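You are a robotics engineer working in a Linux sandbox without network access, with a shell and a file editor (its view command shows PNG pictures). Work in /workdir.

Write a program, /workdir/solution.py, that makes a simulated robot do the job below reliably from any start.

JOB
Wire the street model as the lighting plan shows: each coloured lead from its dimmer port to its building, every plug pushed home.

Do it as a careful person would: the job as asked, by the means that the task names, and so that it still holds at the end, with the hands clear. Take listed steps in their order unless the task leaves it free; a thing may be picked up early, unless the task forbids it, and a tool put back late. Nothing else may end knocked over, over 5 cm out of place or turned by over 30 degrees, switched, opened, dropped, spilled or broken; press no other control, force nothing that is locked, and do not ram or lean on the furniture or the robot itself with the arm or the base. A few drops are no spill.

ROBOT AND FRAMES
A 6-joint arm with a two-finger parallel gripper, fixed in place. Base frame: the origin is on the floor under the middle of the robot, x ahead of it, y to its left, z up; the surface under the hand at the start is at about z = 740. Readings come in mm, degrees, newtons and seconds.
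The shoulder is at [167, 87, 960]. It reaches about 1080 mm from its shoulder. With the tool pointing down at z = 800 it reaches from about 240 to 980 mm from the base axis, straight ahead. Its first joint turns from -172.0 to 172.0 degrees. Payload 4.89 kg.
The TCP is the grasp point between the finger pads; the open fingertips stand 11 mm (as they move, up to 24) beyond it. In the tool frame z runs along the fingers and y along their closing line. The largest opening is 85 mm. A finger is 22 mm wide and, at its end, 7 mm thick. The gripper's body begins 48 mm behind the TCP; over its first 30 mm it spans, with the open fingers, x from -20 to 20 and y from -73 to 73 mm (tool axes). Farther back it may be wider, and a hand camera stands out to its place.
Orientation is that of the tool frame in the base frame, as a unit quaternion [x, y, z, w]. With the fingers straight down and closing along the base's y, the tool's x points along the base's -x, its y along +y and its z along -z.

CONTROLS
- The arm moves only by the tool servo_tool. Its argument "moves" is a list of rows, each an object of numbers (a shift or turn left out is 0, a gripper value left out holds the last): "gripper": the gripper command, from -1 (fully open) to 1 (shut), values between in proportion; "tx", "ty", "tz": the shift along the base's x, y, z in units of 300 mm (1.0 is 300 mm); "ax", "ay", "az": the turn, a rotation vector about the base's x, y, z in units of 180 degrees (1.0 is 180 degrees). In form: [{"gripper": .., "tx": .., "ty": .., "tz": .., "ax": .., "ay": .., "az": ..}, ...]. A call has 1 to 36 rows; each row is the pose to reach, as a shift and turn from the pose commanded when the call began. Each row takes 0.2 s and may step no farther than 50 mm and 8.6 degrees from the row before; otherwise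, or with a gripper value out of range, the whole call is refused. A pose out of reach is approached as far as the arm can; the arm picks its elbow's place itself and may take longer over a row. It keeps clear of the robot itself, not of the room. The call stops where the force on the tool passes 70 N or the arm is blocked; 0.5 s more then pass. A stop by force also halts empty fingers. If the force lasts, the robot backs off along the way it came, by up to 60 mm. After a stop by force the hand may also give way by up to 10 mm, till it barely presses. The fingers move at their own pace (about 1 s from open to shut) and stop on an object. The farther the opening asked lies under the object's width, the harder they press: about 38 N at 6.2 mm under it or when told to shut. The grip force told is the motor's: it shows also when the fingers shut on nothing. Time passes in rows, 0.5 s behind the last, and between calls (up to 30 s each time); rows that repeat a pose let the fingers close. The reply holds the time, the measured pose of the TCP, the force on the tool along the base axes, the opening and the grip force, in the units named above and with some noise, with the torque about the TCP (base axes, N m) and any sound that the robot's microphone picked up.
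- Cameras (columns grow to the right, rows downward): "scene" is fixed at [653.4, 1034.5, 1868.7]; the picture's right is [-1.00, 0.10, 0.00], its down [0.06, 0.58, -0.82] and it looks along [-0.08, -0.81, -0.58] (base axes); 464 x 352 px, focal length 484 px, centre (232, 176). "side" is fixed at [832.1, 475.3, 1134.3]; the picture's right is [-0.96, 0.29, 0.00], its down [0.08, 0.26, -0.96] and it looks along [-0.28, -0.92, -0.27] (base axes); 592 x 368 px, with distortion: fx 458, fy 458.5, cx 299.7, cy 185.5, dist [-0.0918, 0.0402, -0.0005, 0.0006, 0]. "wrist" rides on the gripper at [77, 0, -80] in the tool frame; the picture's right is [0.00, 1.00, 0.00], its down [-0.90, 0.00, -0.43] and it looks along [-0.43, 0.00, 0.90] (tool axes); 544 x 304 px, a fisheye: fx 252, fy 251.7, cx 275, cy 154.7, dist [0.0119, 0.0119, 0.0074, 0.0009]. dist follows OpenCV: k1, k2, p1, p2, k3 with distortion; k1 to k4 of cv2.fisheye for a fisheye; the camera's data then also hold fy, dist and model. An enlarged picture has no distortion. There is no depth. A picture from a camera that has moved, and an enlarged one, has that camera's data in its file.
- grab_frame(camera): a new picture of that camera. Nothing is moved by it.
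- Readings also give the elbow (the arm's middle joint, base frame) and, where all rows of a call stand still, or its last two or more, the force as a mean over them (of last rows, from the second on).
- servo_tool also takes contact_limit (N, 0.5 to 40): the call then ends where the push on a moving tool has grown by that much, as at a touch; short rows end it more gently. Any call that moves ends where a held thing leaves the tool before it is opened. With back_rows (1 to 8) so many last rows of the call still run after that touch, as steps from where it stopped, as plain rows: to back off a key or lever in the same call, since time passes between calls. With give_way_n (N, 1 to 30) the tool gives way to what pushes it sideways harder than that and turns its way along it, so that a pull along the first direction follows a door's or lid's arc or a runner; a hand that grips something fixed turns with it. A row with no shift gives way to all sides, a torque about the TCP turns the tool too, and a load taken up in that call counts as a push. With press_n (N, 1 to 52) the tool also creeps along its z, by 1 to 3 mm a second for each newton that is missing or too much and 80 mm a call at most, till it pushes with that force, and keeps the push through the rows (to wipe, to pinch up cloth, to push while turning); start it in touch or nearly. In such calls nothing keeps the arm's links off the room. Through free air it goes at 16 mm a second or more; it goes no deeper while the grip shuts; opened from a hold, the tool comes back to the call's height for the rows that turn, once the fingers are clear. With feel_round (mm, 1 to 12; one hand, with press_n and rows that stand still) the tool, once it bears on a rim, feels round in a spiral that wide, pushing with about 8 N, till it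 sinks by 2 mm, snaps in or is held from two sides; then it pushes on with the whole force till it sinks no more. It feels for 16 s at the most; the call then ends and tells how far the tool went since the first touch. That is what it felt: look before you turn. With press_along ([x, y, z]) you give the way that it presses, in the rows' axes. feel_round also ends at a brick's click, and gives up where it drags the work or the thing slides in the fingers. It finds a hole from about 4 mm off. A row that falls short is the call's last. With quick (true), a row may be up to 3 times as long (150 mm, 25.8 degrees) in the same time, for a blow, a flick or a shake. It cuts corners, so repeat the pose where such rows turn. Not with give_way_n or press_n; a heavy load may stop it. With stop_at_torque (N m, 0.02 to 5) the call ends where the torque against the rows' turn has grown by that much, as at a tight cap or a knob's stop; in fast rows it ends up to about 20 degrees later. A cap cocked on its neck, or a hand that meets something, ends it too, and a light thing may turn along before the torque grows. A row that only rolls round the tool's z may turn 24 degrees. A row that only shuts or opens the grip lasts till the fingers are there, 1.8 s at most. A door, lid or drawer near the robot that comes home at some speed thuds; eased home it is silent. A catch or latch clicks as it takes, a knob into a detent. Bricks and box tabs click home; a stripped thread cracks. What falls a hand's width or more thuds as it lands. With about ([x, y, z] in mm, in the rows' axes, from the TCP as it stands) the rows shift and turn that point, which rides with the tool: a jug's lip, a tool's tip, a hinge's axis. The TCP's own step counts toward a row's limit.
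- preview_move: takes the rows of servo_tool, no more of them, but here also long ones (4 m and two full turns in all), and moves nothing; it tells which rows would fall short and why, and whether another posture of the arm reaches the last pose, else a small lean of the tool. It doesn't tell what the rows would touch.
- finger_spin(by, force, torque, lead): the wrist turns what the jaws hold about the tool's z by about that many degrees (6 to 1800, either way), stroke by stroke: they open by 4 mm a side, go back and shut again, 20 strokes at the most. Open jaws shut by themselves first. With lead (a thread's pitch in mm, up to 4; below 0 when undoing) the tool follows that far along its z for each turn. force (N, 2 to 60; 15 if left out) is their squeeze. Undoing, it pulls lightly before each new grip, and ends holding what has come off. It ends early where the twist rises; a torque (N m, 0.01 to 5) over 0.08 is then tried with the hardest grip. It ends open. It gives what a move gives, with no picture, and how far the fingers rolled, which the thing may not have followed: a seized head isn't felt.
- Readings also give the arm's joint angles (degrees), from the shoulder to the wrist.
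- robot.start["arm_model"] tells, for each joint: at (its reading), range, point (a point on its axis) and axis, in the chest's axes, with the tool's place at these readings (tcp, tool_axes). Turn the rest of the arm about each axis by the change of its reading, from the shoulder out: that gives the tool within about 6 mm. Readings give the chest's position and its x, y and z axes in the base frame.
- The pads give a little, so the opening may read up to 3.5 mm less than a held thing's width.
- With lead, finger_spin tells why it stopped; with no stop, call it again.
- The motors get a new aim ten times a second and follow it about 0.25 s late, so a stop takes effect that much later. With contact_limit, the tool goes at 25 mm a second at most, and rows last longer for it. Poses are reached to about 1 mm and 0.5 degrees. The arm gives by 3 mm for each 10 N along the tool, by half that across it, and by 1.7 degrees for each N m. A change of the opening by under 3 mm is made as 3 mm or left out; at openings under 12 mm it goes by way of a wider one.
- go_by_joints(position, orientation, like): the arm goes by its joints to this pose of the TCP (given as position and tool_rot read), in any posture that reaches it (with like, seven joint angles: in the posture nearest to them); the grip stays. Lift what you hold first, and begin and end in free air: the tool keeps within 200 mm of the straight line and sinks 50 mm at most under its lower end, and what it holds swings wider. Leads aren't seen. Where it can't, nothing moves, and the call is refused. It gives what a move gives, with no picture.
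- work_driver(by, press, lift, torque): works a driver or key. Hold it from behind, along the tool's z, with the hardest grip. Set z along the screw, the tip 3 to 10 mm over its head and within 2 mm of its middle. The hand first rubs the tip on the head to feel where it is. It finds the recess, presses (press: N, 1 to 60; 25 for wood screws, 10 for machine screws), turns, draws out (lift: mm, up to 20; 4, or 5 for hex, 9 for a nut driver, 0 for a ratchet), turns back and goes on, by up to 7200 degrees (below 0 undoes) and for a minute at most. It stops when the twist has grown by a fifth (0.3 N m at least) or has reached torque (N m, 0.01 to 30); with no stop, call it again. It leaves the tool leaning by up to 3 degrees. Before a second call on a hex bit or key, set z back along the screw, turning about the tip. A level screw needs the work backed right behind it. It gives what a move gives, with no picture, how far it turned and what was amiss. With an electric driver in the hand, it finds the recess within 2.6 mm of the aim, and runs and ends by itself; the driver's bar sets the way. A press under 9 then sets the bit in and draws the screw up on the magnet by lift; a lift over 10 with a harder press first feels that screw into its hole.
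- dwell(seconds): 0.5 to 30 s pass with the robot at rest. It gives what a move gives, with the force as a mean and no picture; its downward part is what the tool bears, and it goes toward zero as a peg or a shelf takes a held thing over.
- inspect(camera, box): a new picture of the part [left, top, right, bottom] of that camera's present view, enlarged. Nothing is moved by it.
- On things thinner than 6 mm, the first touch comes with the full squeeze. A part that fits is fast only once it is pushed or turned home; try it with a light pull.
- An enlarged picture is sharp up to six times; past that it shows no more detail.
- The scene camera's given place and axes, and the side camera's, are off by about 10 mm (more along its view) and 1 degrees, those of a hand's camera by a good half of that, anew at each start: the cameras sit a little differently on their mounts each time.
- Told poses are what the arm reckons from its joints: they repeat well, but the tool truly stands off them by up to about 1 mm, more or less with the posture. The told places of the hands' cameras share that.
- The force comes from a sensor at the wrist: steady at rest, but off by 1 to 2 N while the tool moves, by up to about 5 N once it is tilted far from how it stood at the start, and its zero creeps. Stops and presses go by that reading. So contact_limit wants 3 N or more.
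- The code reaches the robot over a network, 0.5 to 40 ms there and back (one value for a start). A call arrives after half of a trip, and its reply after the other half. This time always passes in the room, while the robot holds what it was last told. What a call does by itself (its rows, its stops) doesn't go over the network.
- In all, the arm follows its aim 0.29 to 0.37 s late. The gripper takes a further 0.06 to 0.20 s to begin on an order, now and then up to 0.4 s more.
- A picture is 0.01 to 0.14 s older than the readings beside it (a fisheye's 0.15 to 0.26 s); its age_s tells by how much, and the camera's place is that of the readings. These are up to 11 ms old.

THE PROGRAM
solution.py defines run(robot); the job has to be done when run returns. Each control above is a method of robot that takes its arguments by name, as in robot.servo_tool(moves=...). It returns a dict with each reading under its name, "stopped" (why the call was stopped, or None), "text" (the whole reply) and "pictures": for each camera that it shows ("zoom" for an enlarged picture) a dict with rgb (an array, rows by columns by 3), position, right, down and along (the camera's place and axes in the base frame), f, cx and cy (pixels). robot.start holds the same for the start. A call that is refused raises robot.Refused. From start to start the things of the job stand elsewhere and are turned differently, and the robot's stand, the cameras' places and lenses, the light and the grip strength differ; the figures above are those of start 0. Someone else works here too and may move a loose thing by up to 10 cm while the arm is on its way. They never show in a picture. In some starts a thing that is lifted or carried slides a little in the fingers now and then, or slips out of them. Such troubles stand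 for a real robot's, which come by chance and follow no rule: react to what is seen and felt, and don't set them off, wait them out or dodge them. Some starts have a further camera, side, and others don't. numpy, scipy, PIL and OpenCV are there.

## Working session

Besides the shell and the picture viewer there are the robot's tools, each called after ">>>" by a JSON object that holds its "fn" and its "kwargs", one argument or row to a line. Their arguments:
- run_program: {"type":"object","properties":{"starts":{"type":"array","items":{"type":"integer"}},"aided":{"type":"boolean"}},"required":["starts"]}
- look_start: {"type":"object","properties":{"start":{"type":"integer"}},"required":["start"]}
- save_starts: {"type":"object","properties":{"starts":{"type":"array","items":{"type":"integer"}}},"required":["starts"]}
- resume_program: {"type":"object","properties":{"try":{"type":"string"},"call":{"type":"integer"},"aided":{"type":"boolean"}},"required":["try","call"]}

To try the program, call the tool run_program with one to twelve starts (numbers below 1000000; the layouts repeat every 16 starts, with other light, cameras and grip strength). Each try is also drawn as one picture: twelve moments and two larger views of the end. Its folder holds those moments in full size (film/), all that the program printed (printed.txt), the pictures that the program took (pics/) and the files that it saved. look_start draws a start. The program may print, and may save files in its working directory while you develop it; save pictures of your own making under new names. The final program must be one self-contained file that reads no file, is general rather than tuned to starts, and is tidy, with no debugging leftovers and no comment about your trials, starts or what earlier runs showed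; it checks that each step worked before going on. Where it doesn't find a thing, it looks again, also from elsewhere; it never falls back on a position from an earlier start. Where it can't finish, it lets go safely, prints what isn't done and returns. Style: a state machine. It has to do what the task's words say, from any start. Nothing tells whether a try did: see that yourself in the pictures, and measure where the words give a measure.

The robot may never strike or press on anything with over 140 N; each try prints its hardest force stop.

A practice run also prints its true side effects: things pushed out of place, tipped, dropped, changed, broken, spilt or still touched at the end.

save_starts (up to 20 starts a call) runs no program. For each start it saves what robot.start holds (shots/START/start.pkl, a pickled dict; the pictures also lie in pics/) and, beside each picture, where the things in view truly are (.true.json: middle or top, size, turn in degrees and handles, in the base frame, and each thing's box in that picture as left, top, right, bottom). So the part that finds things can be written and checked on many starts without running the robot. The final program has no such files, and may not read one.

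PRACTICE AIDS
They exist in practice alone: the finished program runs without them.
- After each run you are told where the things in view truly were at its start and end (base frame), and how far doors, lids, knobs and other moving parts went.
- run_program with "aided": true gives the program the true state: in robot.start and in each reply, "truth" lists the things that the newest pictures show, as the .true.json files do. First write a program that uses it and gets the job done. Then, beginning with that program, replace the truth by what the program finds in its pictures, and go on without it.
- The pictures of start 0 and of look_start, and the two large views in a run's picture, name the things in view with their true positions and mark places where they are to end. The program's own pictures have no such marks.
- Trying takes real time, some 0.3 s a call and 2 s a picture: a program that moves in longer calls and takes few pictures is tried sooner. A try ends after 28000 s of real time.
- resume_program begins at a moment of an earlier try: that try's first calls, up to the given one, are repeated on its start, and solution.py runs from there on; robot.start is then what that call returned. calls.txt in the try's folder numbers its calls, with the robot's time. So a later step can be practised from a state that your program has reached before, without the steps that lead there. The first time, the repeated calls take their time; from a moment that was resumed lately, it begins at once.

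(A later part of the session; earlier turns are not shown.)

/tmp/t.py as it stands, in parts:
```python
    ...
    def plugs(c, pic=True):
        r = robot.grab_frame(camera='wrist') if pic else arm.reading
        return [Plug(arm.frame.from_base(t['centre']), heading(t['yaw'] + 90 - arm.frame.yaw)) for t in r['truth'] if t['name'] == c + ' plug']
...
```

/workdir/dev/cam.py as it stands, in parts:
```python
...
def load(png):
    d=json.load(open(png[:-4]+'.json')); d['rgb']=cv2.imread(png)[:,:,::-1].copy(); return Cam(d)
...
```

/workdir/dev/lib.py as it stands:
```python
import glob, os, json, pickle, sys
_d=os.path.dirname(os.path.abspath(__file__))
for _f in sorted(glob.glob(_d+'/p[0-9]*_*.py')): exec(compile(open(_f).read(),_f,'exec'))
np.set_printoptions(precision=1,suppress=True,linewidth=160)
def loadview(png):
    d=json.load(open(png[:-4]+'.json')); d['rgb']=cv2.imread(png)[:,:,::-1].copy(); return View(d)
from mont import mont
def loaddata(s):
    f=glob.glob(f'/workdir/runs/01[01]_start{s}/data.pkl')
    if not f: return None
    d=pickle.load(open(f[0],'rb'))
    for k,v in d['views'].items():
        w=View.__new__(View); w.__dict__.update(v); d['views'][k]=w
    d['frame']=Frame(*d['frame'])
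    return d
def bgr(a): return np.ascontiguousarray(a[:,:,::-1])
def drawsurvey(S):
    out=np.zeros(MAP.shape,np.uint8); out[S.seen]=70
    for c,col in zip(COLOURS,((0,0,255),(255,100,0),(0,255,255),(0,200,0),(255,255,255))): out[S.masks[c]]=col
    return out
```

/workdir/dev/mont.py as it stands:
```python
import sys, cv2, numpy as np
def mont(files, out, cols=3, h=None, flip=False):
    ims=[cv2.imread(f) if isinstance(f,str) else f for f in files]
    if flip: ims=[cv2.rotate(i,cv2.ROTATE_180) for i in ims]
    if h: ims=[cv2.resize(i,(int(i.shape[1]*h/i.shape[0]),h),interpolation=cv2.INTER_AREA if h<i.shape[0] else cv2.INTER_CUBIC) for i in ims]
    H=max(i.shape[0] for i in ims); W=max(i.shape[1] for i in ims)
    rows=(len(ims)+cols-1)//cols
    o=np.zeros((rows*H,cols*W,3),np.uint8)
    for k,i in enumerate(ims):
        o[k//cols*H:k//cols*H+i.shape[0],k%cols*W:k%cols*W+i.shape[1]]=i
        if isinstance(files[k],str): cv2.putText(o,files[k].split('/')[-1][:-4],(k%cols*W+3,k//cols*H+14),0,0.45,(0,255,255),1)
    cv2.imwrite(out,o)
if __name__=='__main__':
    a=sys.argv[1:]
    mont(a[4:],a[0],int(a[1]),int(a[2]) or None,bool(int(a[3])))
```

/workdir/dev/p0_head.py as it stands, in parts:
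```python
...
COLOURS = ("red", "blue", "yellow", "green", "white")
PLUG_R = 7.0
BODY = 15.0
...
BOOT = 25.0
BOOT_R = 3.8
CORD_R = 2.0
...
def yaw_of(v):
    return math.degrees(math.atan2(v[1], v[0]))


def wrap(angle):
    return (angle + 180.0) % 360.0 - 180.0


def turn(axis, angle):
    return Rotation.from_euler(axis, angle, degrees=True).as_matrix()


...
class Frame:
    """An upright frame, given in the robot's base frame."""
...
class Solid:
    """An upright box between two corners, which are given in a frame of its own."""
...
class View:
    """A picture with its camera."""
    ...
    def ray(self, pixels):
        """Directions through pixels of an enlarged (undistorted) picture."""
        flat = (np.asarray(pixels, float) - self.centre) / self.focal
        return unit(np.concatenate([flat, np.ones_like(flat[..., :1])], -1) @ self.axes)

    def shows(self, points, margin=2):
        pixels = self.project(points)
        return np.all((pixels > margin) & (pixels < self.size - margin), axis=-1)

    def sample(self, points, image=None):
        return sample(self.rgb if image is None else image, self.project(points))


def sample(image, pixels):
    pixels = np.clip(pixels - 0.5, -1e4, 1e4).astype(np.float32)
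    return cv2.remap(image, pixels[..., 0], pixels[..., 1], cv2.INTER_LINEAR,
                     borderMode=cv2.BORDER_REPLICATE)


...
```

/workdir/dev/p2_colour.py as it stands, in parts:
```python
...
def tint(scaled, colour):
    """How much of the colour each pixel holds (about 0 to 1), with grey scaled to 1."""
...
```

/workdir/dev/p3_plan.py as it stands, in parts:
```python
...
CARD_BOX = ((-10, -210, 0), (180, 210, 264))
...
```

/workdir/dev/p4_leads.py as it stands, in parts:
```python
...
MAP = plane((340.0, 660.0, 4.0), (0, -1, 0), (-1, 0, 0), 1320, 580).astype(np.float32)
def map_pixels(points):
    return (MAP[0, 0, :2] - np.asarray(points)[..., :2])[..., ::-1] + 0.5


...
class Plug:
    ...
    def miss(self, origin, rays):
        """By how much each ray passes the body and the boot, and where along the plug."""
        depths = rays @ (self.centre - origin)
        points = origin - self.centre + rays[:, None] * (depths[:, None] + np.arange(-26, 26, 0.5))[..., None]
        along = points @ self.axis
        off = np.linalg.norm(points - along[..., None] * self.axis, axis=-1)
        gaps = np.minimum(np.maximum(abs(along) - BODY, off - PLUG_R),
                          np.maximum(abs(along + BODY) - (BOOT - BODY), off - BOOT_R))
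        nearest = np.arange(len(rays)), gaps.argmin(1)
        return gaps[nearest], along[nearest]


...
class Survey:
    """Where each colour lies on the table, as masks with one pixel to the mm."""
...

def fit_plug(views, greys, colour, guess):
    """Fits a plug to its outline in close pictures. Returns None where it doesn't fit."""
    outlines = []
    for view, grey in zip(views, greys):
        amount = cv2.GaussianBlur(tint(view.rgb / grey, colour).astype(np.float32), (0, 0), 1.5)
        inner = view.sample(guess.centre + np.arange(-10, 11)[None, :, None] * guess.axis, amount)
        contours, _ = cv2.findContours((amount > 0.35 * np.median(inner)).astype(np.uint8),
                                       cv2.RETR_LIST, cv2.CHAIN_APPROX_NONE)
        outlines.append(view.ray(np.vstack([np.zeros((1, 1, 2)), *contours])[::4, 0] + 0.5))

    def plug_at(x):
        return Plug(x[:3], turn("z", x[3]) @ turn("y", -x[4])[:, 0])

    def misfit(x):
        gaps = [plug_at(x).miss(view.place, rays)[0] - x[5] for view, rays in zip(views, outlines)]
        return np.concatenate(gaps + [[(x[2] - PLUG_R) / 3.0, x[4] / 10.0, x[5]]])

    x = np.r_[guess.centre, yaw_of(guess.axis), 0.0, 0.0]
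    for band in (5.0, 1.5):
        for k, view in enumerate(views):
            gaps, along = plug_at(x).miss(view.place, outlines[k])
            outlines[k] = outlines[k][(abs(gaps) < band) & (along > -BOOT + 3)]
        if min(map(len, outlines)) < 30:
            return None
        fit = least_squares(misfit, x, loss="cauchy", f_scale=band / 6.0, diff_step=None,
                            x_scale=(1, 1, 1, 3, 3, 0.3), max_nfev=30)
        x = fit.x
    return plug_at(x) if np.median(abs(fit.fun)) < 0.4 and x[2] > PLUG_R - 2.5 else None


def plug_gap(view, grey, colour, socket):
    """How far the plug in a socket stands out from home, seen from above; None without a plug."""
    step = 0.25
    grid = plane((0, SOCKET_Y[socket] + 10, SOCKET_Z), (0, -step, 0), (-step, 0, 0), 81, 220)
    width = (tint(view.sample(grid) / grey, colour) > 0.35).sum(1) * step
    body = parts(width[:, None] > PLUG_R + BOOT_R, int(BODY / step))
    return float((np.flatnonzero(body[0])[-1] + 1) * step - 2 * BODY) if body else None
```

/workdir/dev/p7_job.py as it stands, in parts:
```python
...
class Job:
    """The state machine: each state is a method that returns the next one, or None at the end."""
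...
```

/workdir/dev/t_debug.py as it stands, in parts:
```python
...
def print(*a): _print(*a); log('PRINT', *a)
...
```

```bash
cd /workdir; grep -h -A1 "isn't between" runs/015_start*/log.txt | grep recover | cut -c1-120; grep -h -B2 -A1 "didn't find" runs/015_start5/log.txt | head -20 | cut -c1-150; cat >> dev/lib.py <<'E'
def unpack(d):
    w=View.__new__(View); w.__dict__.update(d); w.rgb=cv2.imdecode(d['rgb'],1); return w
def dump(run,n):
    d=pickle.load(open(glob.glob(f'/workdir/runs/{run}/d{n:03d}_*.pkl')[0],'rb'))
    if 'views' in d: d['views']=[unpack(v) for v in d['views']]
    if 'view' in d: d['view']=unpack(d['view'])
    class Fake:
        Refused=KeyError
        start=pickle.load(open('/workdir/shots/0/start.pkl','rb'))
    job=Job(Fake()); job.arm.frame=Frame(*d['frame']); job.room.card=Solid(*CARD_BOX,Frame(*d['card'])); job.room.filled=d['filled']
    job.wiring={c:(3+k,b) for k,(c,b) in enumerate(zip(COLOURS,(1,8,0,9,2)))}; job.colour=d['colour']; d['job']=job
    return d
E
cat > dev/x_show.py <<'E'
import sys; sys.path.insert(0,'dev'); from lib import *
# usage: x_show.py cols run:n run:n ...   shows the pictures of dumps and the survey's map
ims=[]
for a in sys.argv[2:]:
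    run,n=a.split(':'); d=dump(run,int(n)); V=d.get('views') or [d['view']]
    if len(V)<4: ims+=[cv2.rotate(bgr(v.rgb),cv2.ROTATE_180) for v in V]
    if 'views' in d:
        S=Survey(V,d['job'].room.solids); w=ndimage.find_objects(S.seen.astype(int))[0]
        if len(V)>=4:
            o=np.zeros(MAP.shape,np.uint8)
            for v in V: ok=v.shows(MAP); o[ok]=bgr(v.sample(MAP))[ok]
            o=o[w]; ims.append(cv2.resize(o,None,fx=544/max(o.shape),fy=544/max(o.shape)))
        o=drawsurvey(S)
        for c in COLOURS:
            for p in S.plugs(c): cv2.arrowedLine(o,map_pixels(p.centre).astype(int),map_pixels(p.centre+45*p.axis).astype(int),(255,0,255),1)
        o=o[w]; ims.append(cv2.resize(o,None,fx=544/max(o.shape),fy=544/max(o.shape)))
    cv2.putText(ims[-1],a[4:],(5,20),0,0.7,(0,255,255),2)
ims=[cv2.resize(i,None,fx=0.7,fy=0.7,interpolation=cv2.INTER_AREA) for i in ims]
mont(ims,'v/a.png',int(sys.argv[1]))
E
grep -B3 "can't be pinched\|can't be taken\|fit None" runs/015_start0/log.txt runs/015_start6/log.txt | grep survey | cut -c1-110 | tail -22
```

```text
recover #351 t=576 blue 4 at [-11. 307.   4. -59.  -0.] gap 0.0
recover #113 t=197 blue 4 at [108. 345.   0.  11.   0.] gap 6.8
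recover #258 t=430 blue 4 at [110. 346.   0.  13.   0.] gap 7.6
recover #273 t=456 blue 4 at [108. 345.   0.  12.  -0.] gap 6.8
recover #288 t=483 blue 4 at [110. 346.   0.  14.  -0.] gap 7.6
recover #303 t=508 blue 4 at [107. 345.   0.  12.   0.] gap 6.8
    #84 {'contact_limit': 6.0} [-152.9 -164.1   10.4] F [ 0.2 -0.4  0.4] gap 25.3 ['stops so far: 1, the hardest at 81 N']
    #85 {'contact_limit': 4.0} [-152.7 -164.6    1.7] F [-0.1 -0.   0.1] gap 25.3 ['stops so far: 1, the hardest at 81 N']
PRINT shift: the fingertips didn't find the table beside the cord
recover #85 t=151 white 2 at [-150. -155.   -4.   21.    0.] gap 25.3
--
    #98 {'contact_limit': 6.0} [-146.7 -163.7   10.9] F [-0.2  0.1  0.1] gap 25.3 ['stops so far: 1, the hardest at 81 N']
    #99 {'contact_limit': 4.0} [-146.3 -163.5    2. ] F [-0.1  0.1 -0.1] gap 25.3 ['stops so far: 1, the hardest at 81 N']
PRINT shift: the fingertips didn't find the table beside the cord
recover #99 t=174 white 2 at [-144. -154.   -4.   21.    0.] gap 25.3
--
    #112 {'contact_limit': 6.0} [-151.5 -167.4   10.6] F [-0.1  0.3  0.2] gap 25.3 ['stops so far: 1, the hardest at 81 N']
    #113 {'contact_limit': 4.0} [-151.9 -167.5    1.9] F [0.2 0.4 0.7] gap 25.3 ['stops so far: 1, the hardest at 81 N']
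PRINT shift: the fingertips didn't find the table beside the cord
recover #113 t=199 white 2 at [-149. -158.   -4.   14.    0.] gap 25.3
--
    #126 {'contact_limit': 6.0} [-151.5 -161.2   11.1] F [ 0.  -0.1  0.4] gap 25.3 ['stops so far: 1, the hardest at 81 N']
    #127 {'contact_limit': 4.0} [-151.8 -161.2    1.7] F [-0.4 -0.   0.8] gap 25.3 ['stops so far: 1, the hardest at 81 N']
PRINT shift: the fingertips didn't find the table beside the cord
recover #127 t=222 white 2 at [-149. -152.   -4.   21.    0.] gap 25.3
--
runs/015_start0/log.txt-  survey d9 4 {'red': []}
runs/015_start0/log.txt-  survey d10 2 {'red': []}
runs/015_start0/log.txt-  survey d14 2 {'red': []}
runs/015_start0/log.txt-  survey d16 2 {'red': []}
runs/015_start0/log.txt-  survey d42 2 {'green': [([232.0, 327.0], 0), ([230.0, 372.0], 0)]}
runs/015_start0/log.txt-  survey d44 2 {'green': [([230.0, 375.0], 4), ([230.0, 329.0], 0)]}
runs/015_start0/log.txt-  survey d46 2 {'blue': [], 'green': []}
runs/015_start0/log.txt-  survey d48 2 {'blue': [], 'green': []}
runs/015_start0/log.txt-  survey d50 2 {'blue': [], 'green': []}
runs/015_start0/log.txt-  survey d54 2 {'green': [([232.0, 327.0], 0), ([231.0, 372.0], 0)]}
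runs/015_start0/log.txt-  survey d56 2 {'green': [([231.0, 327.0], 0), ([230.0, 372.0], 0)]}
runs/015_start0/log.txt-  survey d58 2 {'blue': [], 'green': []}
runs/015_start0/log.txt-  survey d60 2 {'green': [([231.0, 327.0], 0), ([230.0, 372.0], 0)]}
runs/015_start6/log.txt-  survey d17 1 {'red': [([-42.0, -252.0], -40)], 'white': [([193.0, -443.0], -20), ([1
runs/015_start6/log.txt-  survey d18 2 {'white': [([192.0, -442.0], -20), ([176.0, -483.0], -20)]}
runs/015_start6/log.txt-  survey d57 2 {'green': []}
runs/015_start6/log.txt-  survey d59 2 {'green': []}
runs/015_start6/log.txt-  survey d61 2 {'green': []}
runs/015_start6/log.txt-  survey d63 2 {'green': []}
runs/015_start6/log.txt-  survey d73 2 {'white': []}
runs/015_start6/log.txt-  survey d83 2 {'yellow': []}
runs/015_start6/log.txt-  survey d85 2 {'yellow': []}
```

```bash
cd /workdir; python3 dev/x_show.py 4 015_start6:18 015_start6:3 015_start6:10 015_start6:12 015_start0:46 015_start0:4
```

```text
(no output)
```

View /workdir/v/a.png

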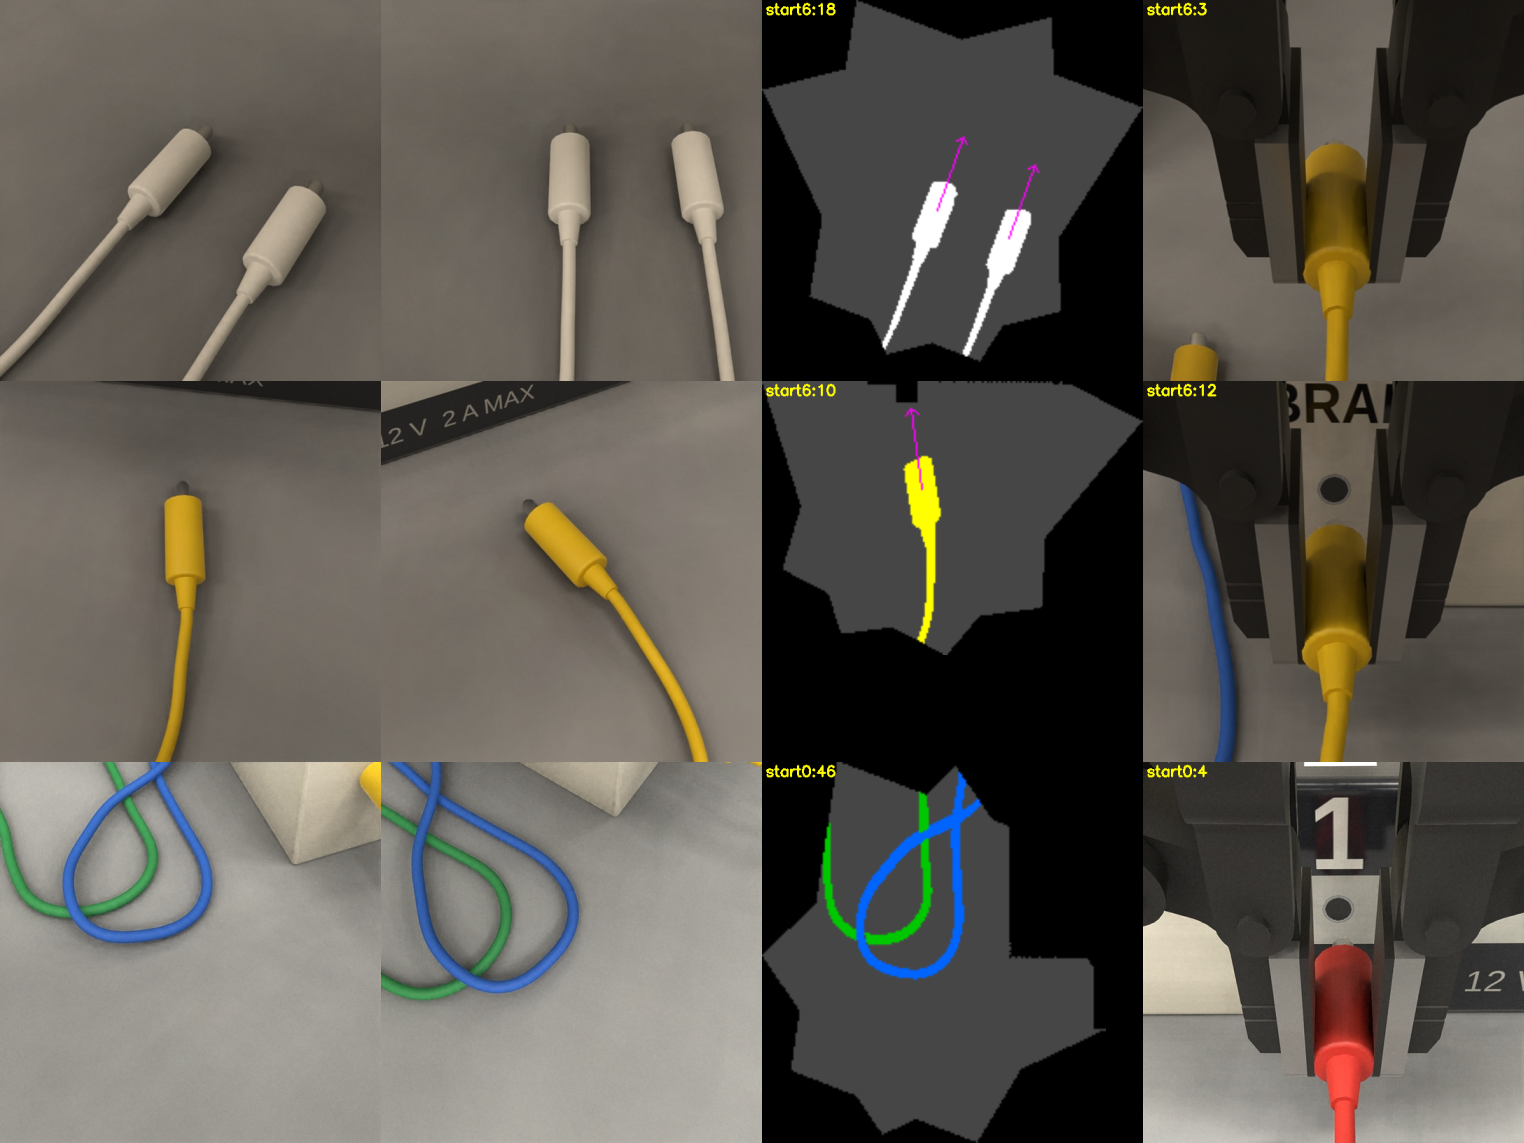

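```bash
cd /workdir; python3 - <<'E'
import sys; sys.path.insert(0,'dev'); from lib import *
d=dump('015_start6',18); V=d['views']; S=Survey(V,d['job'].room.solids)
ims=[]
for v,g in zip(V,S.greys):
    a=tint(v.rgb/g,'white'); ims.append(np.clip(a*150,0,255).astype(np.uint8)[...,None].repeat(3,2)); print(g, np.percentile(a,[50,99]))
for p in S.plugs('white'):
    q=fit_plug(V,S.greys,'white',p); print(p.centre,q and q.centre)
mont(ims,'v/a.png',2,300)
E
sed -i 's/^    return plug_at(x) if np.median/    if DEBUG: print(x, np.median(abs(fit.fun)), list(map(len, outlines)))\n&/' dev/p4_leads.py; python3 - <<'E'
import sys; sys.path.insert(0,'dev'); from lib import *
import lib; lib.DEBUG=1
np.set_printoptions(precision=2)
for run,n,c in (('015_start6',18,'white'),('015_start6',2,'yellow'),('015_start0',2,'red')):
  d=dump(run,n); V=d['views']; S=Survey(V,d['job'].room.solids)
  for p in S.plugs(c): fit_plug(V,S.greys,c,p)
E
sed -i '/if DEBUG/d' dev/p4_leads.py
```

```text
[105.  99.  90.] [-0.1  1.2]
[105.  99.  90.] [0.  1.3]
[ 192. -442.    7.] None
[ 176. -483.    7.] [ 171.1 -481.5    7.7]
[ 171.1  -481.48    7.7   -20.44   -0.81   -0.52] 0.10510753129753758 [72, 73]
[ 141.52 -307.88    6.68   15.86   -0.13   -0.09] 0.05545273540770168 [81, 64]
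[ 129.49 -265.59    6.66   16.05   -0.74   -0.09] 0.05544818078508698 [81, 73]
[  38.04 -381.41    6.76  -14.18    0.45   -0.19] 0.0577184301680371 [83, 62]
[  48.87 -338.81    6.83  -14.26    0.56   -0.15] 0.056100547382409556 [80, 61]
```

```bash
cd /workdir; python3 - <<'E'
s=open('dev/p4_leads.py').read()
a=s.index("        gaps = np.minimum(np.maximum(abs(along) - BODY"); b=s.index("        nearest = np.arange")
s=s[:a]+'''        boot = np.interp(along, (-BOOT, -BODY), (CORD_R + 0.6, BOOT_R))
        gaps = np.minimum(np.maximum(abs(along) - BODY, off - PLUG_R),
                          np.maximum(abs(along + BODY) - (BOOT - BODY), off - boot))
'''+s[b:]
a=s.index("def fit_plug"); b=s.index("def plug_gap")
s=s[:a]+'''def fit_plug(views, greys, colour, guess):
    """Fits a plug to its outline in close pictures. Returns None where it doesn't fit."""
    outlines = []
    for view, grey in zip(views, greys):
        amount = cv2.GaussianBlur(tint(view.rgb / grey, colour).astype(np.float32), (0, 0), 1.5)
        inner = view.sample(guess.centre + np.arange(-10, 11)[None, :, None] * guess.axis, amount)
        contours, _ = cv2.findContours((amount > 0.3 * np.median(inner)).astype(np.uint8),
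                                       cv2.RETR_LIST, cv2.CHAIN_APPROX_NONE)
        outlines.append((view.place, view.ray(np.vstack([np.zeros((1, 1, 2)), *contours])[::3, 0] + 0.5)))

    def plug_at(x):
        return Plug(x[:3], turn("z", x[3]) @ turn("y", -x[4])[:, 0])

    def close_to(plug, origin, rays, band):
        gaps, along = plug.miss(origin, rays)
        return origin, rays[(abs(gaps) < band) & (along > 2.0 - BOOT)]

    # The unknowns are the place, the yaw, the tilt and how much too wide the outline is. At first
    # the plug is held to lie flat on the table.
    x = np.r_[guess.centre, yaw_of(guess.axis), 0.0, 0.0]
    for band, flatness in ((7.0, 30.0), (3.0, 1.0), (1.5, 0.2)):
        edges = [close_to(plug_at(x), *outline, band) for outline in outlines]
        if min(len(rays) for _, rays in edges) < 30:
            return None
        fit = least_squares(
            lambda x: np.concatenate([soft(plug_at(x).miss(*edge)[0] - x[5], band / 5.0) for edge in edges]
                                     + [flatness * np.array([x[2] - PLUG_R, x[4] / 4.0, 3.0 * x[5]])]),
            x, x_scale=(1, 1, 1, 3, 3, 0.3), max_nfev=30)
        x = fit.x
    if np.median(abs(fit.fun)) > 0.35 or x[2] < PLUG_R - 2.5:
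        return None
    if x[2] < PLUG_R + 1.3 and abs(x[4]) < 3.0:
        x[2], x[4] = PLUG_R, 0.0
    return plug_at(x)


def soft(errors, scale):
    """Errors with those beyond scale counting ever less."""
    return np.sign(errors) * scale * np.sqrt(np.log1p((errors / scale) ** 2))


'''+s[b:]
open('dev/p4_leads.py','w').write(s)
E
cat > dev/x_fit.py <<'E'
import sys; sys.path.insert(0,'dev'); from lib import *
import re,time
np.set_printoptions(precision=1)
for run in sys.argv[1:]:
    L=open(f'runs/{run}/log.txt').read().split('\n')
    for k,l in enumerate(L):
        if l.startswith('  fit'):
            n=int(re.findall(r'survey d(\d+)','\n'.join(L[:k]))[-1]); d=dump(run,n); V=d['views']; S=Survey(V,d['job'].room.solids); c=d['colour']
            T=eval(l.split('truth')[1]); t=time.time()
            for p in S.plugs(c):
                q=fit_plug(V,S.greys,c,p); tt=min(T,key=lambda t:np.linalg.norm(t[0]-p.centre))
                print(run,n,c,q and (q.centre-tt[0],round(wrap(yaw_of(q.axis)-tt[1]),1),round(math.degrees(math.asin(q.axis[2])),1)),tt[0][2],tt[2],round(time.time()-t,1))
E
python3 dev/x_fit.py 015_start6 015_start5
```

```text
015_start6 2 yellow (array([-0.5,  0.1,  0. ]), 0.1, 0.0) 7.0 90 0.5
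015_start6 2 yellow (array([-0.6, -0.6,  0. ]), -0.0, 0.0) 7.0 90 0.7
015_start6 10 yellow (array([-0.4,  0.5,  0. ]), 0.3, 0.0) 7.0 90 0.3
015_start6 18 white (array([-0.7, -0. ,  0. ]), 0.0, 0.0) 7.0 90 0.5
015_start6 18 white (array([-0.1, -0.4,  0. ]), -0.5, 0.0) 7.0 90 0.9
015_start6 20 red (array([-1.1, -0.2,  0. ]), -0.1, 0.0) 7.0 90 0.4
015_start6 49 green (array([-1.3, -0.2,  0. ]), -0.2, 0.0) 7.0 90 0.4
015_start6 49 green (array([-0.2,  0.5,  0. ]), -0.3, 0.0) 7.0 90 0.9
015_start6 67 white (array([-0.9,  0.1,  0. ]), -0.1, 0.0) 7.0 90 0.5
015_start6 67 white (array([-0.3, -0.5,  0. ]), -0.6, 0.0) 7.0 90 0.8
015_start5 2 white (array([0.8, 0.6, 0. ]), -0.5, 0.0) 7.0 90 0.5
015_start5 2 white (array([0.3, 1.6, 0. ]), 0.1, 0.0) 7.0 90 1.0
015_start5 44 green (array([1.2, 1. , 0. ]), -0.1, 0.0) 7.0 90 0.4
015_start5 44 green (array([1.8, 0.2, 0. ]), -0.1, 0.0) 7.0 90 0.7
```

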